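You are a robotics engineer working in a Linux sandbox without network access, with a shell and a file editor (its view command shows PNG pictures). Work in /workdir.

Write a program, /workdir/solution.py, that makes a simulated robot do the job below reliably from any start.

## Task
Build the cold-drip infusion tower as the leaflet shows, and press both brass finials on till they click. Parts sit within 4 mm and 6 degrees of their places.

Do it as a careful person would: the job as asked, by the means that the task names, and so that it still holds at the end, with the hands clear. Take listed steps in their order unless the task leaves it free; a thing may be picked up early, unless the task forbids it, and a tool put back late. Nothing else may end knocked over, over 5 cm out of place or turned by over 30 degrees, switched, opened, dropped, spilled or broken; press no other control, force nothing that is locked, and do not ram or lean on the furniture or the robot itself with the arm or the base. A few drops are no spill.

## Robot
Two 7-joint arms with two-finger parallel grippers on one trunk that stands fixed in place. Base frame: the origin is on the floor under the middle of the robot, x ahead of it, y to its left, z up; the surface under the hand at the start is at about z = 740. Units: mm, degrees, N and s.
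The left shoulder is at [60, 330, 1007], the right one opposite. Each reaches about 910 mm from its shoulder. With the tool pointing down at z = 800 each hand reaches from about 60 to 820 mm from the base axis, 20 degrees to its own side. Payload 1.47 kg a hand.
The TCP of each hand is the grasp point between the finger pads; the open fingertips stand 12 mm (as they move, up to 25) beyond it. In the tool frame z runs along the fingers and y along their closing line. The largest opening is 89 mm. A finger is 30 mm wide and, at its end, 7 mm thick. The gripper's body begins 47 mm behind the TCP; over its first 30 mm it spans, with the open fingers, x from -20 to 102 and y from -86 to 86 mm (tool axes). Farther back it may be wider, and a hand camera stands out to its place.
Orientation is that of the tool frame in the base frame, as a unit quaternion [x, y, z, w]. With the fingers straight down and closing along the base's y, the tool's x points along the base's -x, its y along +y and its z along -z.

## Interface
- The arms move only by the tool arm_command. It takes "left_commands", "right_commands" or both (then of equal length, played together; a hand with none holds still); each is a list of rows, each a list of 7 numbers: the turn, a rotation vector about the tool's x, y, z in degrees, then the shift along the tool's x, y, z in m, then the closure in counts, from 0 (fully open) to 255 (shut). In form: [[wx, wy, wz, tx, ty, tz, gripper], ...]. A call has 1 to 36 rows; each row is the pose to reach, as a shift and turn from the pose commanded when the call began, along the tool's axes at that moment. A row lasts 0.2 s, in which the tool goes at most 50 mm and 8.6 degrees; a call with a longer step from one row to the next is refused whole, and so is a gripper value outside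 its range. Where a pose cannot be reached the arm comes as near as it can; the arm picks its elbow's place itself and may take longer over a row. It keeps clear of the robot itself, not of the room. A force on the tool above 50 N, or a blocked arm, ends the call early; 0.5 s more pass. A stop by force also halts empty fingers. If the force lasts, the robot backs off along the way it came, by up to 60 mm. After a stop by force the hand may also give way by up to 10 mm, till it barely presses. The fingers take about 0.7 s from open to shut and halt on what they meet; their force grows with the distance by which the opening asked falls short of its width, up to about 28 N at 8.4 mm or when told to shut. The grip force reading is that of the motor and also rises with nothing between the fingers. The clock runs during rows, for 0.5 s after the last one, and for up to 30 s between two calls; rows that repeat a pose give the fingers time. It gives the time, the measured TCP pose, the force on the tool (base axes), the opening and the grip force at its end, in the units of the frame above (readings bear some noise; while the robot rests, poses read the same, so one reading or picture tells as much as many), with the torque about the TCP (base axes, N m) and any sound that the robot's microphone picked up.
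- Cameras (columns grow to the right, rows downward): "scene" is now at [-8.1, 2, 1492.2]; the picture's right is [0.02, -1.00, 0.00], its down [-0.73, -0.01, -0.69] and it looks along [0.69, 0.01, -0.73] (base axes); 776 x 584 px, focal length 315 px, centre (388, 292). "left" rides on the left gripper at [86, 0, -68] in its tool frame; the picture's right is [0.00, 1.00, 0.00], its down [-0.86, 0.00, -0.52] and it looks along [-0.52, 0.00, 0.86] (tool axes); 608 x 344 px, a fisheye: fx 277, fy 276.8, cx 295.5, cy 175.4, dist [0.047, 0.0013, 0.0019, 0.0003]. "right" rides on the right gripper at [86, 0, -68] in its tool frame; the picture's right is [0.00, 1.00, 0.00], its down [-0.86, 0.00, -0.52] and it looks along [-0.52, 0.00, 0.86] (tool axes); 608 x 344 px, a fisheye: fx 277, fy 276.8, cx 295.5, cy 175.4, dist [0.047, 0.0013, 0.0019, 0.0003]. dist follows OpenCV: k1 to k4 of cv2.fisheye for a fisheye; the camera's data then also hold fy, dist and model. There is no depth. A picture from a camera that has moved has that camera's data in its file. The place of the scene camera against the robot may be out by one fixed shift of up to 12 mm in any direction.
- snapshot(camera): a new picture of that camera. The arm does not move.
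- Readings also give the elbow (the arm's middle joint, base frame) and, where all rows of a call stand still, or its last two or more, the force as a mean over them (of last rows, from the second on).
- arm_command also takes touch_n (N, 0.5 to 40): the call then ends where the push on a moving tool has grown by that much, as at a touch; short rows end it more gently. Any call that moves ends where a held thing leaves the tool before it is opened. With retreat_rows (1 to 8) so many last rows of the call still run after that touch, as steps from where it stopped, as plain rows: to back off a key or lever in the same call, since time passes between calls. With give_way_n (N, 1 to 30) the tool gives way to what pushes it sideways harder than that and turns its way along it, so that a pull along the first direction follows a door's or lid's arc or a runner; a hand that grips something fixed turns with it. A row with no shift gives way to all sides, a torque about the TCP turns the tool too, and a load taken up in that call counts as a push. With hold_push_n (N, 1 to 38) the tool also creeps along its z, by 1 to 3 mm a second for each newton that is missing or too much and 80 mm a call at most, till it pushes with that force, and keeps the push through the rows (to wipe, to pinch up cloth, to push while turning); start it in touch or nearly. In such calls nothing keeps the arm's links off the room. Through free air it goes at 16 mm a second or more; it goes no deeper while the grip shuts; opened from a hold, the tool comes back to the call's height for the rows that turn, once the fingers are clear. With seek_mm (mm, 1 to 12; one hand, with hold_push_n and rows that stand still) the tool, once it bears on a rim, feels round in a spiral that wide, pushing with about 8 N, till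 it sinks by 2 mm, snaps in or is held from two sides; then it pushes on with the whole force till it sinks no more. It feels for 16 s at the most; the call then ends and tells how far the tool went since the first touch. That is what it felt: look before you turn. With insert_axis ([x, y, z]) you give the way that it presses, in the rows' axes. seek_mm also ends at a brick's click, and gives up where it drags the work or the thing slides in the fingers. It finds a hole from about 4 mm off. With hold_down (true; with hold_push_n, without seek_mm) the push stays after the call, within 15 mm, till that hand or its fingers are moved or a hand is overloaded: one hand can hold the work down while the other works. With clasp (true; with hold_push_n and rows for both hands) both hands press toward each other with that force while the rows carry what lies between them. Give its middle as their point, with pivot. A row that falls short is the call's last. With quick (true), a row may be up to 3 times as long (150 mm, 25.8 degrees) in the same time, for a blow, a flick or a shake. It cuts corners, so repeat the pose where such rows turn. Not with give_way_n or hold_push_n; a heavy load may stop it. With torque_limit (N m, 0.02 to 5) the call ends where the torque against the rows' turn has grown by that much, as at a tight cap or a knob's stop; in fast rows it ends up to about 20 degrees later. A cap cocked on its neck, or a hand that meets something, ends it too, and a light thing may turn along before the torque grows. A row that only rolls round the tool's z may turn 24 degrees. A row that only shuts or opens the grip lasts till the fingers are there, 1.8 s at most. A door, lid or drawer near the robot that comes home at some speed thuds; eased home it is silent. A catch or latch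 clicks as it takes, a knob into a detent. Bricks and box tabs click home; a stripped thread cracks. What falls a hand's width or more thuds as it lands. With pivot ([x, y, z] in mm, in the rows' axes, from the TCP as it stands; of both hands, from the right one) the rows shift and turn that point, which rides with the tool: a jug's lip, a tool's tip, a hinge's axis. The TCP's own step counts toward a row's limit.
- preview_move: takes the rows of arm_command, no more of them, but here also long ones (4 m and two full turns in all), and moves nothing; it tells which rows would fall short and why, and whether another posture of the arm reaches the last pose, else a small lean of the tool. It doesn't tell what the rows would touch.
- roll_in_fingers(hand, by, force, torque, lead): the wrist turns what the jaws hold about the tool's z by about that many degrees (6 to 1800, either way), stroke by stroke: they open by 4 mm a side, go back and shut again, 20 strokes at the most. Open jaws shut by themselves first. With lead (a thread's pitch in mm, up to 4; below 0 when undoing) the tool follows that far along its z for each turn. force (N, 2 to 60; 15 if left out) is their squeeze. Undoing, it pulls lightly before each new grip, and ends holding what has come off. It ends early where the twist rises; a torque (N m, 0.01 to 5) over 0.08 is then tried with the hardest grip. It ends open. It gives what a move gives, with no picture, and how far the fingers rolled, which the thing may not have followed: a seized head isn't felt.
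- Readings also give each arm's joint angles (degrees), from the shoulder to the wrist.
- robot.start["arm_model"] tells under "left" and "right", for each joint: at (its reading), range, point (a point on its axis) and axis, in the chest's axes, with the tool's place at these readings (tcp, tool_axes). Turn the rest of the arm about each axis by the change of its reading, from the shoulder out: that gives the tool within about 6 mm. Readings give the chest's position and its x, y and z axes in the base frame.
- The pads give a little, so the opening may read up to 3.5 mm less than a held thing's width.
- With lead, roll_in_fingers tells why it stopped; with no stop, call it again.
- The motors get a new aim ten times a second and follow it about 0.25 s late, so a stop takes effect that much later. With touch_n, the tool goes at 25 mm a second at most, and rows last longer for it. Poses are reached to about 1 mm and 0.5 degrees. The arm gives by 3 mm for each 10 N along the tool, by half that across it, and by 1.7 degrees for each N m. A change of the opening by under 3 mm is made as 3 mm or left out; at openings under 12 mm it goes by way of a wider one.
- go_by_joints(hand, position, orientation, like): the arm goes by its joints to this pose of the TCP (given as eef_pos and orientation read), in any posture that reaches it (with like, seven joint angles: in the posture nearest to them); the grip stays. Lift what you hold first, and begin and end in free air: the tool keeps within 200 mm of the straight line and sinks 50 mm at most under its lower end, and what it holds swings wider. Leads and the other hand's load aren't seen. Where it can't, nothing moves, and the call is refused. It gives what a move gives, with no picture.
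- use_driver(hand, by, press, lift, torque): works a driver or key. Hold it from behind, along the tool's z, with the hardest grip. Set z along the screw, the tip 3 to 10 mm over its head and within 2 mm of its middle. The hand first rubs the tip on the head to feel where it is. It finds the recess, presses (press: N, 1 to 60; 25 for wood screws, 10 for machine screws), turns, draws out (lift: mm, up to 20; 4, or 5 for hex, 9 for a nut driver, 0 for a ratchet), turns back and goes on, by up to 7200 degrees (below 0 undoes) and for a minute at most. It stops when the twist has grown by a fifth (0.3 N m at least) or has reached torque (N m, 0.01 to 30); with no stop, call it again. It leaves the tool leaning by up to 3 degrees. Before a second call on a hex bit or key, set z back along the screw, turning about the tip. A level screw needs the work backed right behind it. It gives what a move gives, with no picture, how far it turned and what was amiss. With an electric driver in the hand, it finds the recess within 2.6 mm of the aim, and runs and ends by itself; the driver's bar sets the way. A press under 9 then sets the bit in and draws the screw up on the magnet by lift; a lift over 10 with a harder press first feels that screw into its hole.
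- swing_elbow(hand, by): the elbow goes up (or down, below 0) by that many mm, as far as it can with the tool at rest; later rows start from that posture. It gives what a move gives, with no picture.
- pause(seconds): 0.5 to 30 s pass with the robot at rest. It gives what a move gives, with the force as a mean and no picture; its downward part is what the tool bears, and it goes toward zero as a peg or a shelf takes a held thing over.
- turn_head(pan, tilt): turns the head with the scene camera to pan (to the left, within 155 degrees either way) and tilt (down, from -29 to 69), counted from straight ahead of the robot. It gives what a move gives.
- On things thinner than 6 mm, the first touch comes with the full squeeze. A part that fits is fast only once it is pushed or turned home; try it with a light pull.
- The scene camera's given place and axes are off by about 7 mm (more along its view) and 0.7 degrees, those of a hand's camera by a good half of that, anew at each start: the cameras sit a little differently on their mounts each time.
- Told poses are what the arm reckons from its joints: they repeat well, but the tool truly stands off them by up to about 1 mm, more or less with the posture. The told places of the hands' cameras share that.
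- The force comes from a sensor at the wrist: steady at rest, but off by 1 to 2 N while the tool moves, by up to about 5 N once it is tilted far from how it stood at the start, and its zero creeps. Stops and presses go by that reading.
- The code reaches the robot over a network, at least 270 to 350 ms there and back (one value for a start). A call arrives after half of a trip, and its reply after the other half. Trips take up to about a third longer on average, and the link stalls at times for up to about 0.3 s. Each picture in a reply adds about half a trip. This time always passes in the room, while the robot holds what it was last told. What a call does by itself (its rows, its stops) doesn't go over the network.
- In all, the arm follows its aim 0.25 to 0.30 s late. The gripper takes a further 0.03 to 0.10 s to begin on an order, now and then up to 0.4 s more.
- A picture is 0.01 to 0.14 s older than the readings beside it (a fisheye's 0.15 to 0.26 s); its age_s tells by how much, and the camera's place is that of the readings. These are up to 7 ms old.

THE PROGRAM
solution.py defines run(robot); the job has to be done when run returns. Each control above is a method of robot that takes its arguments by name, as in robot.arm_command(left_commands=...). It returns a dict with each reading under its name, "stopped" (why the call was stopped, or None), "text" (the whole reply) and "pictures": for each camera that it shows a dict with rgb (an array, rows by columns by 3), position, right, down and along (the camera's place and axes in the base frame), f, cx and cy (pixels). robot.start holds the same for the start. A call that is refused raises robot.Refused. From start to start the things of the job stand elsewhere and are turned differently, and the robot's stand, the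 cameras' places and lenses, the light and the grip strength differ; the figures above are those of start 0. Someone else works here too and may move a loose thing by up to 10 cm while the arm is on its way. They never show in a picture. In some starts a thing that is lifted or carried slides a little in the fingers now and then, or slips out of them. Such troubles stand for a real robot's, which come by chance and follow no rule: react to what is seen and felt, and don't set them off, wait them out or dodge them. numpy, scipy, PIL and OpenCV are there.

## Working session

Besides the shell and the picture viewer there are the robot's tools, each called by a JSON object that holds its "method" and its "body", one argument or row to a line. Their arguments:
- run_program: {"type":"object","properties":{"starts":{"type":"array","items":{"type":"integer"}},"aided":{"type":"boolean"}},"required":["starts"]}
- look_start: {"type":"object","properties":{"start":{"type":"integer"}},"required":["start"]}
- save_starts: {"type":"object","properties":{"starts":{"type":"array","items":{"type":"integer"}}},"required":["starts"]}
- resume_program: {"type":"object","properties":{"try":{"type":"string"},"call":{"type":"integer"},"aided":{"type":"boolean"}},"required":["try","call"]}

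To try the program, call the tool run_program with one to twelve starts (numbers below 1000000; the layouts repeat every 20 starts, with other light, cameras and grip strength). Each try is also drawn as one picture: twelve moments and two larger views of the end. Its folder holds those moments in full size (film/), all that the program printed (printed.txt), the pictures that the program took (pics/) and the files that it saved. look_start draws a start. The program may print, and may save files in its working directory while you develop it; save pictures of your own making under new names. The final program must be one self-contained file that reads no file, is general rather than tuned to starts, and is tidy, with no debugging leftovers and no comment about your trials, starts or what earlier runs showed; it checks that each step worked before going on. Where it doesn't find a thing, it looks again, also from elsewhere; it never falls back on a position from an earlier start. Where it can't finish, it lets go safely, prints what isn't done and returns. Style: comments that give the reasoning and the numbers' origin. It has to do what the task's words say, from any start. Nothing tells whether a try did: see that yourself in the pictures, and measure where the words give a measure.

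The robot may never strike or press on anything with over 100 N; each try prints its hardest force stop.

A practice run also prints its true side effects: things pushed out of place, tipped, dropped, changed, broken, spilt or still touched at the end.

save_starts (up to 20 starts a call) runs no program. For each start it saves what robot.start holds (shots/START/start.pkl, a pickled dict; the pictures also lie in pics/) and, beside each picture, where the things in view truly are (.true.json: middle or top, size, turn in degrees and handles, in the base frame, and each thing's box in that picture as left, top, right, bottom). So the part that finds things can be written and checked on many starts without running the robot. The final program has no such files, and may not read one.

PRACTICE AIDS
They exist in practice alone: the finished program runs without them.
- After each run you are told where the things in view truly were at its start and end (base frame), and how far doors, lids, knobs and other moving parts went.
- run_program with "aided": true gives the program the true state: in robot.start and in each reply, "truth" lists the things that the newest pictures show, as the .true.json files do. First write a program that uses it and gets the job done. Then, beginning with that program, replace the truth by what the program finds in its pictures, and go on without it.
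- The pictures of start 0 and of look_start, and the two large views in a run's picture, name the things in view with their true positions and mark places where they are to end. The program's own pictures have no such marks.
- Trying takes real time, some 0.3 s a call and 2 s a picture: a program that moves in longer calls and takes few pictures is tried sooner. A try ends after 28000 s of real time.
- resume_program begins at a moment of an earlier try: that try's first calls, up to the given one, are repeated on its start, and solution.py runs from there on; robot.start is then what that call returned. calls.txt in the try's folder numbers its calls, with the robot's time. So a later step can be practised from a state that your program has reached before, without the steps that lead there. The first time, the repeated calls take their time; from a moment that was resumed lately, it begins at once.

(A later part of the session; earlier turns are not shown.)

```bash
cd /workdir; cat src/f_plan.py
```

```text
# ------------------------------------------------------------------ planning

ROOMY = 25.0  # clearance that a move through free air should have, and beyond which none is measured
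BACK_OFF = 60.0  # how far behind a grasp, along the fingers, the hand stops to look
# The robot's mast and the two columns under its shoulders, as the hand cameras show them.
TRUNK = np.vstack([ring(radius, z, 15)[0] + [x, y, 0]
                   for x, y, radius, top in ((-85, 0, 35, 1560), (60, 330, 80, 1090), (60, -330, 80, 1090))
                   for z in np.arange(TABLE, top, 15)])
# A resting arm is folded back over its own column, out of the other's way.
REST = np.array([-22.0, -56, 10, 112, 0, 122, 0])


class Room:
    """All that one arm must keep clear of."""

    def __init__(self, arm, other, posture, points, wall):
        self.arm, self.wall, self.tree = arm, wall, cKDTree(np.vstack([points, TRUNK]))
        self.other = self.bulk(other, posture)

    @staticmethod
    def bulk(arm, joints):
        """Centres and radii of the spheres of an arm's links, with a few for its whole hand."""
        centres, radii = arm.link_spheres(joints)
        hand = apply(arm.forward(joints)[0], np.array([[0, 0, -20.0], [40, 0, -90], [0, 0, -170]]))
        return np.concatenate([centres, hand], 1), np.append(radii, [70, 85, 60])

    def gaps(self, centres, radii):
        """The least gap between each set of spheres and the things, or the wall."""
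        gaps = np.minimum(self.wall - centres[..., 1] - radii, ROOMY)
        for group in (radii < 12, radii >= 12):
            if group.any():
                far = self.tree.query(centres[:, group], distance_upper_bound=radii[group].max() + ROOMY)[0]
                gaps[:, group] = np.minimum(gaps[:, group], far - radii[group])
        return gaps.min(1)

    def hand_gaps(self, poses, spheres):
        """Clearance at each tool pose. Only fingers may come close to the table."""
        centres, radii = apply(poses, spheres[:, :3]), spheres[:, 3]
        return np.minimum(self.gaps(centres, radii), (centres[..., 2] - radii - TABLE)[:, radii >= 12].min(1))

    def arm_gaps(self, joints):
        """Clearance of the links at each posture. The robot wants 30 mm more between its arms."""
        centres, radii = self.bulk(self.arm, joints)
        apart = norm(centres[:, :, None] - self.other[0]) - radii[:, None] - self.other[1] - 30
        centres, radii = self.arm.link_spheres(joints)
        return np.min([self.gaps(centres, radii), apart.min((1, 2)), (centres[..., 2] - radii - TABLE).min(1)], axis=0)

    def stops(self, start, goal):
        """Postures that may serve as stops on the way between two."""
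        arm, stops = self.arm, []
        # Each end and the middle, raised and drawn in towards the shoulder.
        moves = [(40, 0), (90, 0), (160, 0), (30, 70), (110, 90), (220, 60), (320, 80), (60, 160), (190, 170)]
        for joints in (start, (start + goal) / 2, goal):
            pose = arm.forward(joints)[0][0]
            inward = unit((arm.pivots[0] - pose[:3, 3]) * [1, 1, 0])
            stops += list(arm.solve(np.array([shift(up * Z + back * inward) @ pose for up, back in moves]), joints)[0])
        # The arm folded back or held high, where the wrist can turn freely.
        wrists = [start[4:], goal[4:], [0, 70, start[6]], [0, 70, goal[6]]]
        return np.array(stops + [[j1, j2, goal[2], j4, *wrist] for j1 in (start[0], goal[0])
                                 for j2, j4 in ((-40, 120), (-15, 80)) for wrist in wrists])

    def route(self, goal, spheres):
        """Postures that lead to the goal posture, with these spheres riding on the tool."""
        arm = self.arm

        def gaps(joints):
            tools = arm.forward(joints)[0]
            above = (apply(tools, spheres[:, :3])[..., 2] - spheres[:, 3]).min(1) - TABLE
            return np.min([self.hand_gaps(tools, spheres), self.arm_gaps(joints), above], axis=0), tools[:, :3, 3]

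        def shortfall(a, b):
            found, points = gaps(np.linspace(a, b, int(abs(a - b).max() / 1.5) + 3))
            # The ends may be tight, but the way has to open out from them.
            away = norm(points[:, None] - end_points)
            wanted = np.minimum(end_gaps + away, np.maximum(end_gaps, 0) + 0.2 * away).min(1) - 2
            return max(np.max(np.minimum(wanted, ROOMY - 5) - found), 0)

        end_gaps, end_points = gaps(np.array([arm.joints, goal]))
        stops = self.stops(arm.joints, goal)
        stops = np.vstack([arm.joints, goal, stops[gaps(stops)[0] > min(*end_gaps, 10)]])
        # A leg costs its largest turn, and 30 for the stop. It is checked only once the
        # cheapest way uses it; each millimetre of clearance that it lacks then costs 60 more.
        costs, lacks = abs(stops[:, None] - stops).max(2) + 30, {}
        while True:
            onward, way = dijkstra(costs, indices=1, return_predecessors=True)[1], [0]
            while way[-1] != 1:
                way.append(onward[way[-1]])
            fresh = [leg for leg in itertools.pairwise(way) if leg not in lacks]
            if not fresh:
                break
            for a, b in fresh:
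                lacks[a, b] = lacks[b, a] = shortfall(stops[a], stops[b])
                costs[a, b] = costs[b, a] = costs[a, b] + 60 * lacks[a, b]
        print("    route", arm.name, len(way) - 1, "short", [round(float(lacks[leg]), 1) for leg in itertools.pairwise(way)], "ends", end_gaps, "tried", len(lacks) // 2) if len(lacks) > 12 else 0  # dev
        if max(lacks[leg] for leg in itertools.pairwise(way)) > 10:
            raise Trouble(f"the {arm.name} arm has no clear way")
        return stops[way[1:]]


class Hold:
    """How a kind of part is held.

    The pads close on `width` at `height` above its foot, `depth` from the fingertips,
    and the fingers stay above `ledge`, where it is wider or sits in something.
    """

    def __init__(self, width, height, depth, ledge=-np.inf):
        self.width, self.height, self.depth, self.ledge = width, height, depth, ledge
        self.approach, self.release = min(width + 20, 89), min(width + 9, 89)

    def shallowness(self, grasp):
        """How much too near to the pads' edges the part is gripped; a slide would lose it."""
        x, _, z = apply(inverse(grasp), self.height * Z)[0]
        return round(max(self.depth - (fingertip(self.width) - z), abs(x) - 5, 0), 1)

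    def grasp(self, pose, yaw, tilt):
        """The tool's pose in the part's own frame, for a part that rests at `pose`."""
        tip, grasps = fingertip(self.width), []
        corners = np.array([[15, 0, tip], [-15, 0, tip]])
        # Leaning fingers reach lowest with one corner, so they may do better off their middle.
        for aside in (0, 4, -4, 8, -8):
            grasp = tool_pose(self.height * Z, yaw, tilt) @ shift([aside, 0, self.depth - tip])
            grasp = shift(max(self.ledge - apply(grasp, corners)[:, 2].min(), 0) * Z) @ grasp
            grasps.append(shift(max(TABLE + 1.5 - apply(pose @ grasp, corners)[:, 2].min(), 0) * pose[2, :3]) @ grasp)
        return min(grasps, key=self.shallowness)


HOLDS = {
    FLASK: Hold(56, 24, 12, 10), LONG_POST: Hold(22, 131, 18, 30), SHORT_POST: Hold(22, 62, 18, 20),
    SHELF: Hold(76, 6, 4, 2.5), CHAMBER: Hold(52, 88, 10, 78), FILTER: Hold(14, 83, 6, 77),
    FINIAL: Hold(23, 21.8, 10, 3), RESERVOIR: Hold(51, 72, 14, 55), LID: Hold(19, 23, 9, 14)}
# The usual place to hold is on the table once a part has been turned over.
OVERTURNED = {FLASK: Hold(56, 20, 12), CHAMBER: Hold(52, 40, 14), RESERVOIR: Hold(61, 50, 14), LID: Hold(55, 9.5, 8, 7.5)}


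def hold_for(thing):
    return {**HOLDS, **(OVERTURNED if thing.lean > 125 else {})}[thing.shape]


def grasp_angles(thing):
    """The (yaw, tilt) pairs, in the part's own frame, that are worth trying."""
    if thing.shape.flat:
        # Across the ring, no farther round than keeps the fingers off the shelf's arms.
        return [(end + yaw, tilt) for end in (0, 180) for yaw in (0, 15, -15, 30, -30) for tilt in (0, 15, 30, -15, -30)]
    if thing.lean < 20:
        angles = itertools.product(range(0, 360, 15), (0, 10, 20, 30, 42, -15, -30))
    elif thing.lean > 160:
        angles = itertools.product(range(0, 360, 15), (180, 165, 150, 135, 120, -165, -150, -135, -120))
    else:
        # A part that lies is taken with the jaws closing level and the hand leaning 60 degrees at most.
        down = np.degrees(np.arctan2(-thing.pose[2, 1], -thing.pose[2, 0]))
        angles = [(down + 90 - 90 * side, side * tilt) for side in (1, -1) for tilt in range(0, 181, 5)
                  if abs(tilt - thing.lean) < 61]
    # The camera looks at the pads 46 degrees off the fingers; along that line a finial's ball hides its socket.
    return [(yaw, tilt) for yaw, tilt in angles if thing.shape is not FINIAL or abs(tilt - 46) > 21]


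def strain(joints):
    """A cost for postures near the planning bounds, where corrections have little play."""
    margin = np.delete(np.minimum(joints - Arm.LOW, Arm.HIGH - joints), 2, axis=-1)
    return np.sum(np.maximum(20 - margin, 0) + 12 * np.maximum(6 - margin, 0), axis=-1)


def rate_moves(room, chains, width):
    """First postures and costs for chains of tool poses that are joined by straight moves.

    The cost is infinite for a chain that is out of reach or would touch something.
    """
    arm, spheres = room.arm, hand_spheres(width)
    joints, fine = arm.solve(chains[:, 0])
    postures, gaps = [joints], np.full(len(chains), ROOMY)
    for before, after in itertools.pairwise(np.swapaxes(chains, 0, 1)):
        joints = postures[-1].copy()
        if fine.any():
            joints[fine], reached = arm.solve(after[fine], joints[fine])
            fine[fine] = reached & (abs(joints - postures[-1])[fine].max(1) < 35)
        for share in (0, 0.25, 0.5, 0.75, 1) if fine.any() else ():
            gaps[fine] = np.minimum(gaps[fine], room.hand_gaps(before[fine] + share * (after - before)[fine], spheres))
        postures.append(joints)
    for joints in postures if fine.any() else ():
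        gaps[fine] = np.minimum(gaps[fine], room.arm_gaps(joints[fine]) - 5)
    cost = strain(np.array(postures)).max(0) + 300 / np.maximum(gaps, 2) + 200 * np.maximum(2 - gaps, 0)
    cost += 0.1 * abs(postures[0][:, [4, 6]]).sum(1)
    cost += sum(80 * (abs(postures[0] - doubt).max(1) < 20) for doubt in arm.doubts)
    return postures[0], np.where(fine & (gaps > 0), cost, np.inf)
```

```bash
cd /workdir; cat src/h_job.py
```

```text
# ------------------------------------------------------------------ the job

# Costs of plans: an easy one has a deep grip and room to spare; beyond the tight
# one the fingers would pass within a millimetre or two of something.
EASY, TIGHT = 200, 300
MOST_TROUBLES = 12
MOST_TROUBLES = 6  # dev


def survey_poses(side):
    """Tool poses that look over the table from above all that stands on it.

    The first two and the last three are 80 mm apart, for stereo. They face many ways,
    which is what shows how the camera sits.
    """
    return [tool_pose([400, 70 * side, 1090], -170 * side, -12), tool_pose([400, -10 * side, 1090], -170 * side, -12),
            tool_pose([560, 60 * side, 1080], -90 * side, 10), tool_pose([520, 120 * side, 1080], 50 * side),
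            *(tool_pose([x, y * side, 1070], 0, 30) for x, y in ((560, 220), (560, 300), (480, 300)))]


def pick_chain(tool):
    """Tool poses to look from, to grasp at, and to lift to: out of any holder."""
    return [tool @ shift(-BACK_OFF * Z), tool, shift(45 * Z) @ tool]


def place_chain(seat, spin, grip):
    """Tool poses to look from, to enter from, to let go at, and to draw back to."""
    tool = seat.pose @ turn(spin * Z) @ inverse(grip)
    over = shift((seat.depth + 5) * Z) @ tool
    # From a little way back the part does not hide its seat from the camera.
    return [shift(18 * Z + 30 * unit(np.cross(tool[:3, 1], Z))) @ over, over, tool, tool @ shift(-BACK_OFF * Z)]


def plan_place(room, seat, hold, grip):
    """The best cost, spin about the part's own axis, and first posture for a part held like this."""
    spins = (0, 180) if seat.shape.flat else range(0, 360, 15)
    chains = np.array([place_chain(seat, spin, grip) for spin in spins])
    postures, costs = rate_moves(room, chains, hold.release)
    # A level hand that reaches across the tower has its middle behind the camera.
    costs += 1.5 * np.maximum(chains[:, 0, :3, 2] @ seat.pose[:3, 0] * seat.along - 20, 0)
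    return costs.min(), spins[costs.argmin()], postures[costs.argmin()]


Plan = namedtuple("Plan", "cost arm part angles posture goal")


def plan_pick(room, goal, part):
    """The best plan for this room's arm to bring a part to a seat or a spot."""
    hold, angles = hold_for(part), grasp_angles(part)
    grasps = np.array([hold.grasp(part.pose, *pair) for pair in angles])
    postures, costs = rate_moves(room, np.array([pick_chain(part.pose @ grasp) for grasp in grasps]), hold.approach)
    spheres = hand_spheres(hold.approach)
    costs[(part.shape.depth(apply(grasps, spheres[:, :3])) + spheres[:, 3]).max(1) > 0] = np.inf
    placing = {}
    for k in np.flatnonzero(np.isfinite(costs)):
        yaw, tilt = angles[k]
        key = (yaw if part.shape.flat else 0, tilt)
        if key not in placing:
            # With the camera far under the hand, it sees the seat too flatly and comes near the tower.
            blind = tilt < -45 and isinstance(goal, Seat)
            placing[key] = np.inf if blind else plan_place(room, goal, hold, inverse(grasps[k]))[0]
        # Upright hands grip and see best.
        lean = sum(angle((pose @ grasps[k])[:3, 2], -Z) for pose in (part.pose, goal.pose)) + (20 if tilt < 0 else 0)
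        shallow = hold.shallowness(grasps[k])
        costs[k] += placing[key] + 0.4 * lean + 20 * shallow
        costs[k] += 300 * (not part.shape.flat) * max(3.5 - hold.depth + shallow, 0)  # a round thing is squeezed out
        costs[k] += 50 * (part.shape.glassy and abs(tilt - 46) < 12)  # it would be seen from its open end
    return Plan(costs.min(), room.arm, part, angles[costs.argmin()], postures[costs.argmin()], goal)


class Builder:
    # Where to try next when a part will not go in, in mm along and across the camera's
    # sight. The chamfers catch about 2 mm, and the pictures tell least along the sight.
    NUDGES = [(0, 0), (0, 0), (2, 0), (-2, 0), (0, 2), (0, -2), (3.5, 0), (-3.5, 0)]

    def __init__(self, robot):
        self.robot, self.scene = robot, Scene()
        self.arms = [Arm(robot, name) for name in SIDE]
        self.cameras = {name: Camera() for name in SIDE}
        self.surveys = 0
        self.origin = None  # the spot from which the held part was taken
        self.foreseen = []  # the finials whose later way has been thought through

    # ---- looking and moving

    def other(self, arm):
        return self.arms[arm is self.arms[0]]

    def room(self, arm):
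        other = self.other(arm)
        return Room(arm, other, other.joints, self.scene.points(arm.load), self.scene.wall)

    def planned_room(self, arm, scene, part):
        """The room for handling a part, once the other arm rests."""
        other = self.other(arm)
        return Room(arm, other, REST, scene.points(part), scene.wall)

    def look(self, arm):
        if arm.load:
            arm.load.pose = arm.pose @ arm.grip
        picture = self.robot.snapshot(camera=arm.name)["pictures"][arm.name]
        return View(picture, self.cameras[arm.name], arm.pose, arm.width)

    def travel(self, arm, joints, pose=None):
        """Goes through free air to a posture, with whatever the hand holds."""
        spheres = hand_spheres(arm.width)
        if arm.load:
            load = apply(arm.grip, arm.load.shape.skin[thin_out(arm.load.shape.skin, 10)])
            spheres = np.vstack([spheres, np.column_stack([load, np.full(len(load), 2)])])
        arm.doubts.append(joints)
        *stops, _ = self.room(arm).route(joints, spheres)
        for stop in stops:
            arm.swing(stop)
        arm.swing(joints, pose)
        arm.doubts.pop()

    def rest(self, arm):
        if abs(arm.joints - REST).max() > 5:
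            self.travel(arm, REST)

    def sweep(self, arm):
        """Pictures of the table from this hand; each new survey takes them from other places."""
        top = self.scene.points()[:, 2].max(initial=0) if self.scene.base else 0
        aside = 45 * turn(137 * self.surveys * Z)[:3, 0] * (self.surveys > 0)
        views = []
        self.rest(self.other(arm))
        for pose in survey_poses(SIDE[arm.name]):
            pose = shift(aside + np.clip(top - 1010, 0, 40) * Z) @ pose
            posture, reached = arm.solve(pose[None])
            if reached[0] and self.room(arm).arm_gaps(posture)[0] > 5:
                self.travel(arm, posture[0], pose)
                views.append(self.look(arm))
        learn_cast(views)
        return views

    def survey(self):
        for arm in self.arms:
            if arm.closure:
                self.rest(arm)
                arm.set_width(89)
        sweeps = [self.sweep(arm) for arm in self.arms]
        self.surveys += 1
        self.scene.update(sweeps)

    # ---- taking a part

    def best_plan(self, scene, goal, parts):
        plans = [plan_pick(self.planned_room(arm, scene, part), goal, part) for part in parts for arm in self.arms]
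        return min(plans, key=lambda plan: plan.cost)

    def detour(self, scene, direct):
        """A plan that sets the part down where its way in this scene is easier; else the direct one."""
        part, best = direct.part, (direct.cost, direct)
        before = part.pose
        for spots in itertools.islice(self.scene.spots(part), 8):
            for spot in spots:
                part.pose = spot.pose
                onward = self.best_plan(scene, direct.goal, [part]).cost
                part.pose = before
                if onward < best[0] - 20:
                    # The harder of the two ways counts, and a little more for there being two.
                    plan = self.best_plan(self.scene, spot, [part])
                    best = min(best, (max(onward, plan.cost) + 20, plan), key=lambda pair: pair[0])
            if best[0] < EASY:
                break
        print("SPOT", direct.cost, best[0], best[1].goal.pose[:3, 2:].T)  # dev
        return best[1]

    def make_way(self, direct):
        """A plan that takes away a loose part which hems in the wanted one; else the direct plan."""
        wanted = direct.part.centre
        near = [part for part in self.scene.loose if part.pose is not None and 0 < norm(part.centre - wanted) < 130]
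        for part in sorted(near, key=lambda part: norm(part.centre - wanted)):
            standing = shift(part.centre * [-1, -1, 0]) @ part.pose
            for spot, in itertools.islice(self.scene.spots(part, [standing]), 6):
                if not spot.snug and norm(spot.pose[:3, 3] - wanted) > 160:
                    plan = self.best_plan(self.scene, spot, [part])
                    if plan.cost < TIGHT:
                        return plan
        return direct

    def plan_ahead(self):
        """A plan to move a finial that the tower would shut in, if there is one."""
        future = self.scene.foreseen(FINIAL)
        for part in future.loose:
            if part.shape is FINIAL and len(self.foreseen) < 2 and part not in self.foreseen:
                self.foreseen.append(part)
                plan = self.best_plan(future, future.empty_seats()[0], [part])
                plan = self.detour(future, plan) if plan.cost > EASY else plan
                if isinstance(plan.goal, Spot):
                    return plan
        return None

    def plan(self, seat):
        parts = [part for part in self.scene.loose if part.shape is seat.shape and part.pose is not None]
        if not parts:
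            raise Trouble(f"no {seat.shape.name} is to be seen")
        plan = self.best_plan(self.scene, seat, parts)
        if plan.cost > TIGHT:
            plan = self.detour(self.scene, plan)
        if plan.cost > TIGHT:
            plan = self.make_way(plan)
        if not np.isfinite(plan.cost):
            self.scene.phantoms.append(Thing(seat.shape, plan.part.pose))
            raise Trouble(f"no grasp brings the {seat.shape.name} to its place")
        return plan

    def pick(self, plan):
        """Picks up the plan's part; False if it lies elsewhere than was thought, so that a new plan is needed."""
        _, arm, part, angles, posture, _ = plan
        print("PICK", part.shape.name, arm.name, np.round(plan.cost), np.round(angles), posture.round(), "call", _DEV["n"])  # dev
        hold, before = hold_for(part), Thing(part.shape, part.pose)
        tool = part.pose @ hold.grasp(part.pose, *angles)
        self.rest(self.other(arm))
        arm.set_width(hold.approach)
        self.travel(arm, posture, pick_chain(tool)[0])
        view = self.look(arm)
        share = locate(part, view, self.scene.things(part), self.scene.clutter)
        print("   look", round(share, 2), "moved", part.centre - before.centre, part.astray, dev_err(part))  # dev
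        if share < 0.8 * plain(part, view):
            self.scene.phantoms.append(before)
            raise Trouble(f"the {part.shape.name} is not where it was seen")
        self.scene.clutter = self.scene.clutter[part.depth(self.scene.clutter) < -6]  # its own edges, if it was wrongly posed
        spin, move = difference(tool, part.pose @ hold.grasp(part.pose, *angles))
        return norm(move) < 6 and norm(spin) < 10 and self.grasp(arm, part, angles)

    def grasp(self, arm, part, angles):
        """Goes in from where the hand has looked, and lifts the part; False if it has been moved."""
        hold, start = hold_for(part), arm.pose
        arm.doubts.append(arm.joints)
        touched = arm.line(part.pose @ hold.grasp(part.pose, *angles), step=5, touch_n=5)
        seen, view = Thing(part.shape, part.pose), self.look(arm)
        spread = np.minimum(resting_spread(part), [2, 2, 2, 1.5, 1.5, 1.5])
        share = fit(seen, [view], spread, self.scene.things(part), reach=6)
        print("   near", round(share, 2), "moved", seen.centre - part.centre, dev_err(seen), touched)  # dev
        if touched or share < 0.7 * plain(part, view):
            arm.line(start)
            if touched:
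                raise Trouble(f"something is in the way of the {part.shape.name}")
            return False
        part.pose = seen.pose
        tool = part.pose @ hold.grasp(part.pose, *angles)
        if norm(tool[:3, 3] - arm.pose[:3, 3]) > 2:
            arm.line(tool, step=2, touch_n=5)
        arm.set_width(0)
        print("   grip", arm.width, np.concatenate(difference(tool, arm.pose)))  # dev
        if abs(arm.width - hold.width) > 4:
            arm.set_width(hold.approach)
            arm.line(start)
            raise Trouble(f"the fingers did not close on the {part.shape.name}")
        arm.doubts.pop()
        # The jaws centre the part between them and square it to their pads.
        grip = inverse(arm.pose) @ part.pose
        pivot = apply(grip, hold.height * Z)[0]
        square = turn(np.degrees(np.cross(grip[:3, 2], grip[:3, 2] * [1, 0, 1])))
        arm.load, arm.hold, arm.pulled, arm.bumped = part, hold, unit(-arm.pose[2, :3] * [1, 0, 1]), False
        arm.grip = shift(pivot * [1, 0, 1]) @ square @ shift(-pivot) @ grip
        self.origin = None if part.astray else Spot(part.shape, part.pose)
        return self.lift(arm)

    def lift(self, arm):
        """Lifts what has been gripped. If it slides far, it is put back, to be gripped anew."""
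        part, low, rested, grip, width = arm.load, arm.pose, arm.load.pose, arm.grip, arm.width
        arm.line(pick_chain(low)[2], step=10)
        self.measure_load(arm)
        slid = norm(apply(arm.grip, arm.hold.height * Z) - apply(grip, arm.hold.height * Z))[0]
        part.slides += slid > 6 or abs(arm.width - width) > 2.5
        if slid <= 6 and abs(arm.width - width) <= 2.5 or part.slides > 2:
            return True
        print("   SLID", round(slid, 1), arm.width, width)  # dev
        arm.line(low, step=2, touch_n=4)
        part.pose, arm.load = rested, None
        arm.set_width(arm.hold.approach)
        arm.line(arm.pose @ shift(-BACK_OFF * Z))
        return False

    # ---- setting it down

    def measure_load(self, arm):
        """Finds how the part sits in the fingers; returns the picture, and how well it showed there."""
        view, part = self.look(arm), arm.load
        pads = arm.pose @ shift(apply(arm.grip, arm.hold.height * Z)[0] * [1, 0, 1])
        before = dev_err(part)  # dev
        play = part.shape.height - arm.hold.height + arm.hold.depth
        share = find_slide(part, view, pads, arm.pulled, play, arm.bumped)
        print("   held", round(share, 2), np.concatenate(difference(pads, part.pose @ inverse(arm.grip) @ inverse(view.tool) @ pads)), "before", before, "after", dev_err(part))  # dev
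        arm.grip = inverse(arm.pose) @ part.pose
        return view, share

    def hover(self, arm, seat):
        """Brings the part near its seat and measures both; returns the spin with which it goes in."""
        for _ in range(4):
            cost, spin, posture = plan_place(self.room(arm), seat, arm.hold, arm.grip)
            print("PLACE", np.round(cost), spin, posture.round(), "call", _DEV["n"])  # dev
            if not np.isfinite(cost):
                break
            self.travel(arm, posture, place_chain(seat, spin, arm.grip)[0])
            view, share = self.measure_load(arm)
            if seat.on:
                if share < CHANCE:
                    raise Trouble(f"it does not show how the {seat.shape.name} sits in the fingers")
                self.scene.measure_seat(seat, view)
            turned, move = difference(arm.pose, place_chain(seat, spin, arm.grip)[0])
            if norm(turned) < 5 and norm(move) < 12:
                return spin
        raise Trouble(f"the {seat.shape.name} can't be brought to its place as it is held")

    def lower(self, arm, seat):
        """Lowers the part by feel till it rests on its seat, trying round about if it is caught."""
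        allowed = min(seat.depth / 2, 6)  # a part that is caught on the rim stands twice as high
        for attempt, nudge in enumerate(self.NUDGES):
            spin = self.hover(arm, seat)
            _, over, seated, _ = place_chain(seat, spin, arm.grip)
            sight = unit(np.cross(Z, seated[:3, 1]))
            nudged = shift(nudge[0] * sight + nudge[1] * seated[:3, 1])
            arm.line(nudged @ over, step=10)
            print("   over", nudge, (arm.pose @ arm.grip - nudged @ over @ arm.grip)[:3, 3], dev_tip(self, arm, seat))  # dev
            # Slowly where it enters and where it lands, since a stop takes a quarter second.
            heights = [seat.depth + 5]
            while heights[-1] > -5:
                slow = not 6 < heights[-1] < seat.depth - 3
                heights.append(heights[-1] - (1.3 if slow else min(4.5, heights[-1] - 5)))
            touched = arm.command([shift(height * Z) @ nudged @ seated for height in heights[1:]], touch_n=5)
            short = arm.pose[2, 3] - seated[2, 3]
            print("   down", round(short, 1), touched, arm.read("force"), arm.width, dev_text(arm))  # dev
            if not seat.snug:
                return
            if short > allowed or not touched:
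                # It may have slid in the fingers and be home all the same.
                self.measure_load(arm)
                short = arm.load.pose[2, 3] - seat.pose[2, 3]
                print("   short", round(short, 1))  # dev
            if short < allowed and angle((arm.pose @ arm.grip)[:3, 2], seat.pose[:3, 2]) < 5:
                return
            arm.line(shift((over[2, 3] - arm.pose[2, 3] + 15) * Z) @ arm.pose, step=5)
            if attempt == 0:
                arm.doubts.append(arm.joints)  # from another side, the pictures err in another way
        arm.doubts.append(arm.joints)
        raise Trouble(f"the {seat.shape.name} does not go into its place")

    def place(self, arm, seat):
        part, clicks = arm.load, arm.clicks
        self.lower(arm, seat)
        part.pose, part.astray, arm.load = seat.pose, False, None
        if seat.on:
            self.scene.loose.remove(part)
            seat.part, seat.filled = part, True
            seat.unclicked, seat.presses = part.shape is FINIAL and arm.clicks == clicks, 0
        arm.set_width(arm.hold.release)
        if part.lean > 45:
            self.robot.pause(seconds=2)  # the fingers, barely open, keep it from rolling away
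        arm.line(arm.pose @ shift(-BACK_OFF * Z))
        if not seat.on:
            locate(part, self.look(arm), self.scene.things(part), self.scene.clutter)
            print("   put", part.centre - apply(seat.pose, part.shape.centre)[0], dev_err(part))  # dev
            return
        seat.checked = self.scene.sits(seat, [self.look(arm)])
        if not seat.checked:
            raise Trouble(f"the {part.shape.name} does not seem to sit in its place")

    def press(self, seat):
        """Presses a finial down with the shut fingertips until it clicks."""
        finial = seat.part

        def tool(yaw, tilt):
            # A hand that has to lean to reach so far presses with the lower edge of its tips.
            return tool_pose(finial.top, yaw, tilt) @ shift([15 * (tilt > 0), 0, -fingertip(0)])

        angles = np.array(list(itertools.product(range(0, 360, 15), range(0, 61, 15))))
        chains = np.array([[shift(40 * Z) @ tool(*pair), tool(*pair)] for pair in angles])
        plans = []
        for arm in self.arms:
            postures, costs = rate_moves(self.planned_room(arm, self.scene, finial), chains, 60)
            k = np.argmin(costs + angles[:, 1])
            plans.append((costs[k] + angles[k, 1], angles[k], postures[k], arm))
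        cost, pair, posture, arm = min(plans, key=lambda plan: plan[0])
        print("PRESS", arm.name, np.round(cost), pair, posture.round(), "call", _DEV["n"])  # dev
        if not np.isfinite(cost):
            raise Trouble("no hand reaches the top of the finial")
        self.rest(self.other(arm))
        arm.set_width(60)  # to see between the fingers
        self.travel(arm, posture, shift(40 * Z) @ tool(*pair))
        view = self.look(arm)
        self.scene.measure_seat(seat, view)
        finial.pose = seat.pose
        share = fit(finial, [view], [0, 0, 0, 1, 1, 0.5], self.scene.things(finial), reach=4)
        print("   finial", round(share, 2), dev_err(finial))  # dev
        if share < 0.6 * plain(finial):
            raise Trouble("the finial is not on its pin")
        arm.set_width(0)
        arm.line(shift(6 * Z) @ tool(*pair), step=10)
        idle, clicks = arm.read("force")[2], arm.clicks
        arm.line(shift(-6 * Z) @ tool(*pair), step=1, touch_n=3)
        start, pushed = arm.pose, np.zeros(3)
        seat.presses += 1
        try:
            for _ in range(25):
                force, drift = arm.read("force")[2] - idle, (arm.pose - start)[:3, 3]
                print("   push", round(force, 1), drift, dev_text(arm))  # dev
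                # Push fits take 45 N at most; the finial has only 2 mm to go.
                if arm.clicks > clicks or force > 45 or norm(drift) > 6:
                    break
                # The arm gives by 3 mm or more for 10 N, and sideways too, which would tip the tower.
                step = -drift * [1, 1, 0] - np.clip(0.3 * (48 - force), 1, 4) * Z
                arm.command([shift(step) @ arm.pose] * 3)
                pushed += step
        finally:
            seat.unclicked = arm.clicks == clicks
            arm.line(shift(-pushed * (not arm.reading["stopped"])) @ arm.pose, step=5)
            arm.line(shift(40 * Z) @ arm.pose)
        if seat.unclicked:
            arm.doubts.append(posture)
            raise Trouble("the finial did not click")

    # ---- all of it

    def let_go(self):
        """Sets down what a hand holds: where it came from, on a free spot, or just as it hangs in the fingers."""
        for arm in self.arms:
            if arm.load:
                room, part = self.room(arm), arm.load
                hanging = tool_pose([0, 0, 0], 0) @ arm.grip
                lowest = min(apply(hanging, part.shape.skin)[:, 2].min(), -fingertip(arm.width))
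                spots = itertools.chain([self.origin] if self.origin else [], *self.scene.spots(part),
                                        *self.scene.spots(part, [shift((TABLE - lowest) * Z) @ hanging]))
                spot = next((spot for spot in spots if plan_place(room, spot, arm.hold, arm.grip)[0] < TIGHT), None)
                self.origin = None  # it gets one attempt only
                if not spot:
                    raise Trouble(f"there is nowhere to set the {part.shape.name} down")
                self.place(arm, spot)

    def work_on(self, seat):
        """Takes one step towards getting this seat done."""
        if seat.part:
            self.press(seat)
        else:
            # The posts are the first parts to stand in the hands' way.
            plan = seat.shape is LONG_POST and self.plan_ahead() or self.plan(seat)
            if self.pick(plan):
                self.place(plan.arm, plan.goal)

    def build(self):
        """Works through the leaflet. After any trouble it frees its hands and surveys anew."""
        troubles, sure = 0, False
        for _ in range(60):  # fifteen steps do if all goes well
            dev_checkpoint(self, sure)  # dev
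            try:
                if not sure:
                    self.let_go()
                    self.survey()
                    sure = True
                seat = next((seat for seat in self.scene.seats if seat.pending), None)
                if seat is None:
                    return
                self.work_on(seat)
                for arm in self.arms:
                    arm.doubts.clear()
            except (Trouble, self.robot.Refused) as trouble:
                print(f"Trouble: {trouble}.")
                troubles, sure = troubles + 1, False
                if troubles == MOST_TROUBLES:
                    return

    def finish(self):
        """Leaves the hands empty and clear, and tells what isn't done."""
        for step in (self.let_go, *(lambda arm=arm: self.rest(arm) for arm in self.arms)):
            try:
                step()
            except Trouble as trouble:
                print(f"Trouble: {trouble}.")
        missing = [seat.shape.name + (" (not clicked)" if seat.part else "") for seat in self.scene.seats
                   if not seat.part or seat.unclicked]
        print("Not done: " + ", ".join(missing) + "." if missing else "The tower is built.")


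def run(robot):
    builder = Builder(robot)
    try:
        builder.build()
    finally:
        builder.finish()
```

```bash
cd /workdir; cat src/d_view.py src/g_scene.py
```

```text
# ------------------------------------------------------------------ pictures

class Camera:
    """What is learnt about one hand camera: how it truly sits, and its colour cast."""

    def __init__(self):
        self.correction = np.eye(4)
        self.cast = np.zeros(2)


class View:
    """One picture of a hand camera, with the hand's pose and opening at the time."""

    def __init__(self, picture, camera, tool, width):
        self.picture, self.camera, self.tool = picture, camera, tool
        self.told = shift(picture["position"])
        self.told[:3, :3] = Rotation.from_matrix(
            np.column_stack([picture["right"], picture["down"], picture["along"]])).as_matrix()
        self.rgb = cv2.GaussianBlur(picture["rgb"].astype(np.float32), (0, 0), 0.7)
        # Blind are the black corners outside the lens's circle, and the hand's own fingers.
        rows, columns = np.indices(self.rgb.shape[:2])
        self.clear = (np.hypot(columns - picture["cx"], rows - picture["cy"]) < 1.14 * picture["f"]).astype(np.uint8)
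        tip, half = fingertip(width), width / 2
        for side in (1, -1):
            for box in ([(-15, 15), (0, 7.5), (0, 44)], [(-15, 15), (0, 14), (7, 44)],
                        [(-15, 15), (2, 25), (36, 75)], [(-15, 15), (10, 43), (50, 85)]):
                corners = np.array([(x, side * (half + y), tip - z) for x, y, z in itertools.product(*box)])
                outline = cv2.convexHull(self.project(apply(tool, corners)).round().astype(np.int32))
                cv2.fillConvexPoly(self.clear, outline, 0)
        self.clear = cv2.erode(self.clear, np.ones((7, 7)), borderValue=0)

    @property
    def pose(self):
        return self.told @ self.camera.correction

    @property
    def eye(self):
        return self.pose[:3, 3]

    def project(self, points):
        """Pixel of each point, by OpenCV's fisheye model."""
        pose, lens = self.pose, self.picture
        x, y, z = np.moveaxis((points - pose[:3, 3]) @ pose[:3, :3], -1, 0)
        out = np.hypot(x, y) + 1e-9
        off = np.minimum(np.arctan2(out, z), 1.5)
        scale = off * np.polyval([*lens["dist"][::-1], 1], off * off) / out
        return np.stack([lens["cx"] + lens["f"] * x * scale, lens["cy"] + lens["fy"] * y * scale], -1)

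    @staticmethod
    def sample(image, pixels):
        """An image's values at an array of pixels; 0 outside."""
        # OpenCV takes neither empty nor very long rows, so they are laid out 256 to a row.
        count = pixels.size // 2
        rows = np.zeros((count // 256 + 1, 256, 2), np.float32)
        rows.reshape(-1, 2)[:count] = pixels.reshape(-1, 2)
        values = cv2.remap(image, rows, None, cv2.INTER_LINEAR).reshape(-1, *image.shape[2:])
        return values[:count].reshape(pixels.shape[:-1] + image.shape[2:])

    def sees(self, points, things):
        """Which points are in the picture and hidden by none of these things."""
        seen = self.sample(self.clear, self.project(points)) > 0
        for thing in things:
            start = apply(inverse(thing.pose), points)
            way = unit(apply(inverse(thing.pose), self.eye) - start)
            # Only the stretch of each line of sight that passes the thing is tried.
            along = np.sum((thing.shape.centre - start) * way, axis=1)
            size = thing.shape.size
            near = seen & (along > -size) & (norm(start + along[:, None] * way - thing.shape.centre) < size)
            steps = np.maximum(along[near, None] - size, 1) + np.arange(0, 2 * size, 2.5)
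            seen[near] = ~thing.shape.hides(start[near, None] + steps[..., None] * way[near, None]).any(1)
        return seen

    def model_edges(self, thing, others):
        """The thing's edges that this picture should show, in the thing's own frame."""
        eye = apply(inverse(thing.pose), self.eye)[0]
        spacing = 3 * norm(eye - thing.shape.centre) / self.picture["f"]  # three pixels
        edges = [edge for piece in thing.shape.pieces for edge in piece.edges(eye, spacing)]
        points, tangents = map(np.vstack, zip(*edges))
        seen = self.sees(apply(thing.pose, points), [thing, *others])
        return points[seen], tangents[seen]

    def find_edges(self, points, tangents, reach):
        """Looks across each model edge for the picture's edge, within about `reach` pixels.

        Returns the normals, the offsets along them, and weights from 0 to 1.
        """
        pixels = self.project(points)
        along = unit(self.project(points + tangents) - pixels)
        normals = along[:, ::-1] * [1, -1]
        steps = np.arange(-np.ceil(2.5 * reach + 1.5), 2.5 * reach + 2.5, 0.5)
        across = pixels[:, None] + steps[:, None] * normals[:, None]
        before, on, after = (self.sample(self.rgb, across + k * along[:, None]) for k in (-1, 0, 1))
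        colour = (before + on + after) / 3
        # Contrast counts against the brightness there, so that shade makes no difference.
        level = colour.mean((1, 2))[:, None] + 25
        change = norm(colour[:, 2:] - colour[:, :-2]) / level
        lengthwise = norm(after - before)[:, 2:-2] / 2 / level
        left, middle, right = change[:, :-2], change[:, 1:-1], change[:, 2:]
        offsets = steps[2:-2] + 0.25 * (right - left) / np.maximum(2 * middle - left - right, 1e-6)
        strength = np.clip((middle - 1.5 * lengthwise - 0.02) / 0.08, 0, 1) * (middle >= left) * (middle > right)
        weights = strength * np.exp(-0.5 * (offsets / reach) ** 2)
        best = np.arange(len(points)), weights.argmax(1)
        return normals, offsets[best] * (weights[best] > 0), weights[best]

    def evidence(self, thing, reach):
        """How many of a thing's edge points the picture shows, beyond the 0.3 that chance can give."""
        points, tangents = self.model_edges(thing, [])
        if not len(points):
            return 0.0
        points = apply(thing.pose, points)
        weights = self.find_edges(points, tangents @ thing.pose[:3, :3].T, reach)[2]
        # Edges that fall together count once.
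        pixels = self.project(points)
        return np.sum((weights - 0.3) / cKDTree(pixels).query_ball_point(pixels, 2.2, return_length=True))

    def rates(self, points, normals, frame):
        """Pixels that edges move along their normals as the points turn and shift in a frame."""
        pixels = self.project(points)
        push = np.column_stack([np.sum((self.project(points + axis / 10) - pixels) * normals, 1) * 10
                                for axis in frame[:3, :3].T])
        return np.hstack([np.cross(apply(inverse(frame), points), push) * np.pi / 180, push])


def twist(values):
    """The pose for three turns (degrees) and three shifts."""
    return shift(values[3:]) @ turn(values[:3])


def fit(thing, views, spread, others=(), frame=None, reach=5.0, calibrate=False):
    """Moves a thing till its edges lie on those in the pictures; returns the share that do.

    `spread` is how far it may be off to begin with: three turns and three shifts in
    `frame`, by default level axes at its centre. With `calibrate` the views' camera is
    corrected as well; the task puts its error at some 4 mm and 0.4 degrees.
    """
    frame = shift(thing.centre) if frame is None else frame
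    local = inverse(frame) @ thing.pose
    camera = views[0].camera
    firmness = 1 / np.maximum([*spread, *([0.4] * 3 + [4] * 3 if calibrate else [])], 1e-3) ** 2
    values = np.zeros(len(firmness))
    if calibrate:
        values[6:] = np.concatenate(difference(np.eye(4), camera.correction))
    schedule = [*np.geomspace(reach, 1, 7), 1, 1]
    for count, width in enumerate(schedule):
        if count % 3 == 0:
            edges = [view.model_edges(thing, others) for view in views]
        normal, pull, found = np.diag(firmness), -firmness * values, []
        for view, (points, tangents) in zip(views, edges):
            if not len(points):
                continue
            points = apply(thing.pose, points)
            normals, offsets, weights = view.find_edges(points, tangents @ thing.pose[:3, :3].T, width)
            rates = view.rates(points, normals, shift(frame[:3, :3] @ values[3:6]) @ frame)
            if calibrate:
                rates = np.hstack([rates, -view.rates(points, normals, view.pose)])
            normal += rates.T * weights @ rates
            pull += rates.T * weights @ offsets
            found.append(weights)
        if not found:
            return 0.0
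        values += np.linalg.solve(normal, pull)
        thing.pose = frame @ twist(values[:6]) @ local
        if calibrate:
            camera.correction = twist(values[6:])
    return np.concatenate(found).mean()


# ------------------------------------------------------------------ the tower and the table

class Seat:
    """Where one part belongs: on these seats' parts, `along` from their middle.

    `height` is that of its foot above the table, and `entry` the height at which
    it first meets the tower on its way down.
    """

    snug = True

    def __init__(self, shape, height=0.0, entry=0.0, on=(), along=0.0):
        self.shape, self.height, self.depth, self.on, self.along = shape, height, entry - height, on, along
        self.part, self.filled = None, False  # what is in it, and whether anything ever was
        self.checked = False  # whether that has been seen to sit well
        self.unclicked, self.presses = False, 0  # for a finial

    @property
    def pose(self):
        """It goes where the tops of the parts under it truly are: the posts have some play."""
        tops = np.array([seat.part.top for seat in self.on])
        line = tops[0] - tops[1] if len(tops) == 2 else self.on[0].part.pose[:3, 0]
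        return (shift([*tops[:, :2].mean(0), TABLE + self.height])
                @ turn(np.degrees(np.arctan2(line[1], line[0])) * Z) @ shift(self.along * X))

    @property
    def pending(self):
        """Whether it needs work. Three hard presses without a click are not bettered by a fourth."""
        return not self.part or self.unclicked and self.presses < 3


class Spot:
    """A place off the tower to set a part down: the bare table, or a holder at most 20 mm deep."""

    depth, on, along = 20.0, (), 0.0

    def __init__(self, shape, pose):
        self.shape, self.pose = shape, pose
        self.snug = apply(pose, shape.skin)[:, 2].min() > TABLE + 8


def leaflet():
    """The leaflet's eleven steps. A finial rests 2 mm above the shelf until it is pressed."""
    ends = (POST_PITCH, -POST_PITCH)
    base = Seat(BASE)
    flask = Seat(FLASK, 17, 26, [base])
    long_posts = [Seat(LONG_POST, 10, 26, [base], end) for end in ends]
    lower = Seat(SHELF, 148, 175, long_posts)
    chamber = Seat(CHAMBER, 88, 160, [lower])
    strainer = Seat(FILTER, 106, 184, [chamber])
    short_posts = [Seat(SHORT_POST, 160, 175, [lower], end) for end in ends]
    upper = Seat(SHELF, 232, 255, short_posts)
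    finials = [Seat(FINIAL, 246, 255, [upper], end) for end in ends]
    reservoir = Seat(RESERVOIR, 196.7, 244, [upper])
    lid = Seat(LID, 279, 286, [reservoir])
    return [base, flask, *long_posts, lower, chamber, strainer, *short_posts, upper, *finials, reservoir, lid]


class Scene:
    """What is believed to be where: the tower, the loose parts, and all else."""

    def __init__(self):
        self.seats, self.loose = leaflet(), []
        self.clutter, self.wall = np.empty((0, 3)), np.inf
        self.outline = None  # round the parts as they were laid out; within it there is surely table
        self.phantoms = []  # matches from afar that proved false from close by

    @property
    def base(self):
        return self.seats[0].part

    def tower(self):
        return [seat.part for seat in self.seats if seat.part]

    def empty_seats(self):
        return [seat for seat in self.seats if not seat.part]

    def things(self, *but):
        return [thing for thing in self.tower() + self.loose if thing.pose is not None and thing not in but]

    def points(self, *but):
        return np.vstack([self.clutter, *(thing.skin for thing in self.things(*but))])

    def foreseen(self, shape):
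        """The scene as it will be when the turn of this kind of part has come."""
        future = copy.copy(self)
        future.seats = leaflet()
        future.seats[0].part = self.base
        for seat in itertools.takewhile(lambda seat: seat.shape is not shape, future.seats[1:]):
            seat.part = Thing(seat.shape, seat.pose)
        future.loose = [part for part in self.loose if any(seat.shape is part.shape for seat in future.empty_seats())]
        return future

    def spots(self, part, poses=None):
        """Ways to set a part down at the roomiest places on the table: a list for each place."""
        poses = poses or part.shape.resting_poses()[bool(part.shape.racked)::3]
        places = np.mgrid[340:720:20, -360:380:20].reshape(2, -1).T
        room = cKDTree(self.points(part)[:, :2]).query(places)[0] - part.shape.size
        inside = [cv2.pointPolygonTest(self.outline, place.tolist(), True) for place in places]
        room = np.minimum(room, np.add(inside, 50))
        while room.max() > 20:
            place = places[room.argmax()]
            room[norm(places - place) < 80] = 0
            yield [Spot(part.shape, shift([*place, 0]) @ pose) for pose in poses]

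    def move_tower(self, pose):
        """Puts the base at this pose; all that stands on it goes along."""
        move = pose @ inverse(self.base.pose)
        for thing in self.tower():
            thing.pose = move @ thing.pose

    def find_base(self, sweeps):
        """Finds the base. The first time, when it is bare, it serves to calibrate each camera."""
        views = sum(sweeps, [])
        for _, base in Volume(views).candidates(BASE, [], 5, astray=False):
            shares = []
            for own in sweeps:
                if not self.base:
                    own[0].camera.correction = np.eye(4)
                for reach in (10, 4):
                    share = fit(base, own, [0, 0, 8, 10, 10, 0], reach=reach, calibrate=not self.base)
                shares.append(share)
            print("  base", shares, dev_err(base))  # dev
            if min(shares) > (0.3 if self.base else 0.5):
                break
        else:
            raise Trouble("the tower's base is not to be seen")
        if self.base:
            # Its two ends are alike, so the nearer heading is kept.
            self.move_tower(base.pose @ turn(180 * Z * (base.pose[:3, 0] @ self.base.pose[:3, 0] < 0)))
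            self.follow_base(views)
        else:
            self.seats[0].part = base

    def follow_base(self, views):
        """The base is not fixed to the table, and may be nudged."""
        base = Thing(BASE, self.base.pose)
        share = fit(base, views, [0, 0, 1, 1.5, 1.5, 0], self.things(self.base), reach=3)
        print("   base", round(share, 2), dev_err(base))  # dev
        if share > 0.5:
            self.move_tower(base.pose)

    def measure_seat(self, seat, view):
        """Measures the parts that carry a seat."""
        self.follow_base([view])
        for under in seat.on:
            part = Thing(under.shape, under.part.pose)
            if len(view.model_edges(part, self.things(under.part))[0]) < (70 if part.shape.flat else 20):
                continue  # so few edges would let it drift
            spread = [0, 0, 0.5, 1.5, 1.5, 0] if part.shape.flat else [0.5, 0.5, 0, 1, 1, 0]
            share = fit(part, [view], spread, self.things(under.part), frame=shift(part.pose[:3, 3]), reach=4)
            print("   on", part.shape.name, round(share, 2), dev_err(part))  # dev
            if share < CHANCE:
                raise Trouble(f"the {part.shape.name} does not show where it stood")
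            # Seen through a held glass it shows poorly; then the earlier measure is the better one.
            if share > 0.8 * plain(part):
                under.part.pose = part.pose

    def sits(self, seat, views):
        """Whether the pictures show the seat's part within the task's 4 mm and 6 degrees of it."""
        part = Thing(seat.shape, seat.pose)
        share = fit(part, views, [2, 2, 2, 1.5, 1.5, 1.5], self.things(seat.part), reach=4)
        print("   set", seat.shape.name, round(share, 2), np.concatenate(difference(seat.pose, part.pose)), dev_err(part))  # dev
        if seat.checked:
            # It only has to be there still. Should the tower have come to lean, what it carries has gone along.
            if share > plain(part):
                seat.part.pose = part.pose
            return share > 0.6 * plain(part)
        off = (part.centre - seat.part.centre) * [1, 1, 0.6]  # from above, heights are measured worse
        return share > (0.35 if len(views) == 1 else 0.8 * plain(part)) and norm(off) < 4 and part.lean < 6

    def check_tower(self, views):
        """Finds which of the parts that were put on the tower are there."""
        shown = set()
        for seat, following in zip(self.seats[1:], [*self.seats[2:], None]):
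            if seat.filled:
                seat.part = seat.part or Thing(seat.shape, seat.pose)
                # The flask and the filter sit too deep to leave, and show little once they are built in.
                if seat.shape in (FLASK, FILTER) and following.filled or self.sits(seat, views):
                    shown.add(seat)
        for seat in reversed(self.seats[1:]):
            seat.checked = seat in shown
            if seat.checked:
                shown.update(seat.on)  # what carries it must be there too
            else:
                seat.part = None

    def weighed(self, belief, thing):
        """A belief, halved for each time that the match proved false, and far from where parts were laid out."""
        ghosts = sum(thing.shape is ghost.shape and thing.overlaps(ghost) for ghost in self.phantoms)
        outside = 0 if self.outline is None else -cv2.pointPolygonTest(self.outline, thing.centre[:2].tolist(), True)
        return belief / 2 ** (ghosts + ramp(outside, 80, 160))

    def perched(self, seat, views):
        """Ways in which a part may be caught askew on its seat, as (belief, thing)."""
        poses = [seat.pose @ shift(up * Z + seat.shape.centre) @ turn(yaw * Z) @ turn(tilt * Y) @ turn(-yaw * Z)
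                 for up in (5, seat.depth / 2, seat.depth) for tilt in (8, 22) for yaw in range(0, 360, 60)]
        things = [Thing(seat.shape, pose @ shift(-seat.shape.centre), astray=True) for pose in poses]
        views = sorted(views, key=lambda view: norm(view.eye - things[0].centre))[:6]
        return [(fit(thing, views, resting_spread(thing), self.things(), reach=4) ** 2, thing) for thing in things]

    def find_parts(self, views):
        """Finds a loose part for each empty seat. The plainest come first, and rule out false matches."""
        volume, self.loose = Volume(views), []
        for shape in (SHELF, LONG_POST, SHORT_POST, LID, FINIAL, FILTER, CHAMBER, RESERVOIR, FLASK):
            seats = [seat for seat in self.empty_seats() if seat.shape is shape]
            found = [pair for seat in seats if seat.filled and all(under.part for under in seat.on)
                     for pair in self.perched(seat, views)]
            good, searches = 0.15 if shape.glassy else 0.27, list(ROUNDS)  # what the real parts score at the least
            for _ in seats:
                found = [pair for pair in found if not any(map(pair[1].overlaps, self.loose))]
                while searches and max((belief for belief, _ in found), default=0) < good:
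                    found += [(self.weighed(*pair), pair[1]) for pair in search(shape, volume, self.things(), *searches.pop(0))]
                belief, thing = max(found, key=lambda pair: pair[0], default=(0, None))
                print("  survey", shape.name, [round(float(b), 2) for b in sorted([b for b, _ in found])[::-1][:3]], searches, thing and dev_err(thing))  # dev
                if belief > good / 2:
                    self.loose.append(thing)

    def update(self, sweeps):
        """Brings all up to date from each hand's sweep of pictures over the table."""
        views = sum(sweeps, [])
        self.loose = []
        self.find_base(sweeps)
        self.check_tower(views)
        self.find_parts(views)
        if self.outline is None:
            self.outline = cv2.convexHull(np.float32([thing.centre[:2] for thing in self.things()]))
        pairs = [(a, b) for sweep in sweeps for a, b in itertools.pairwise(sweep) if norm(a.eye - b.eye) < 90]
        self.clutter = find_clutter(pairs, views, self.things())
        self.wall = find_wall([view for view in views if view.eye[1] > 200]) - 4
```

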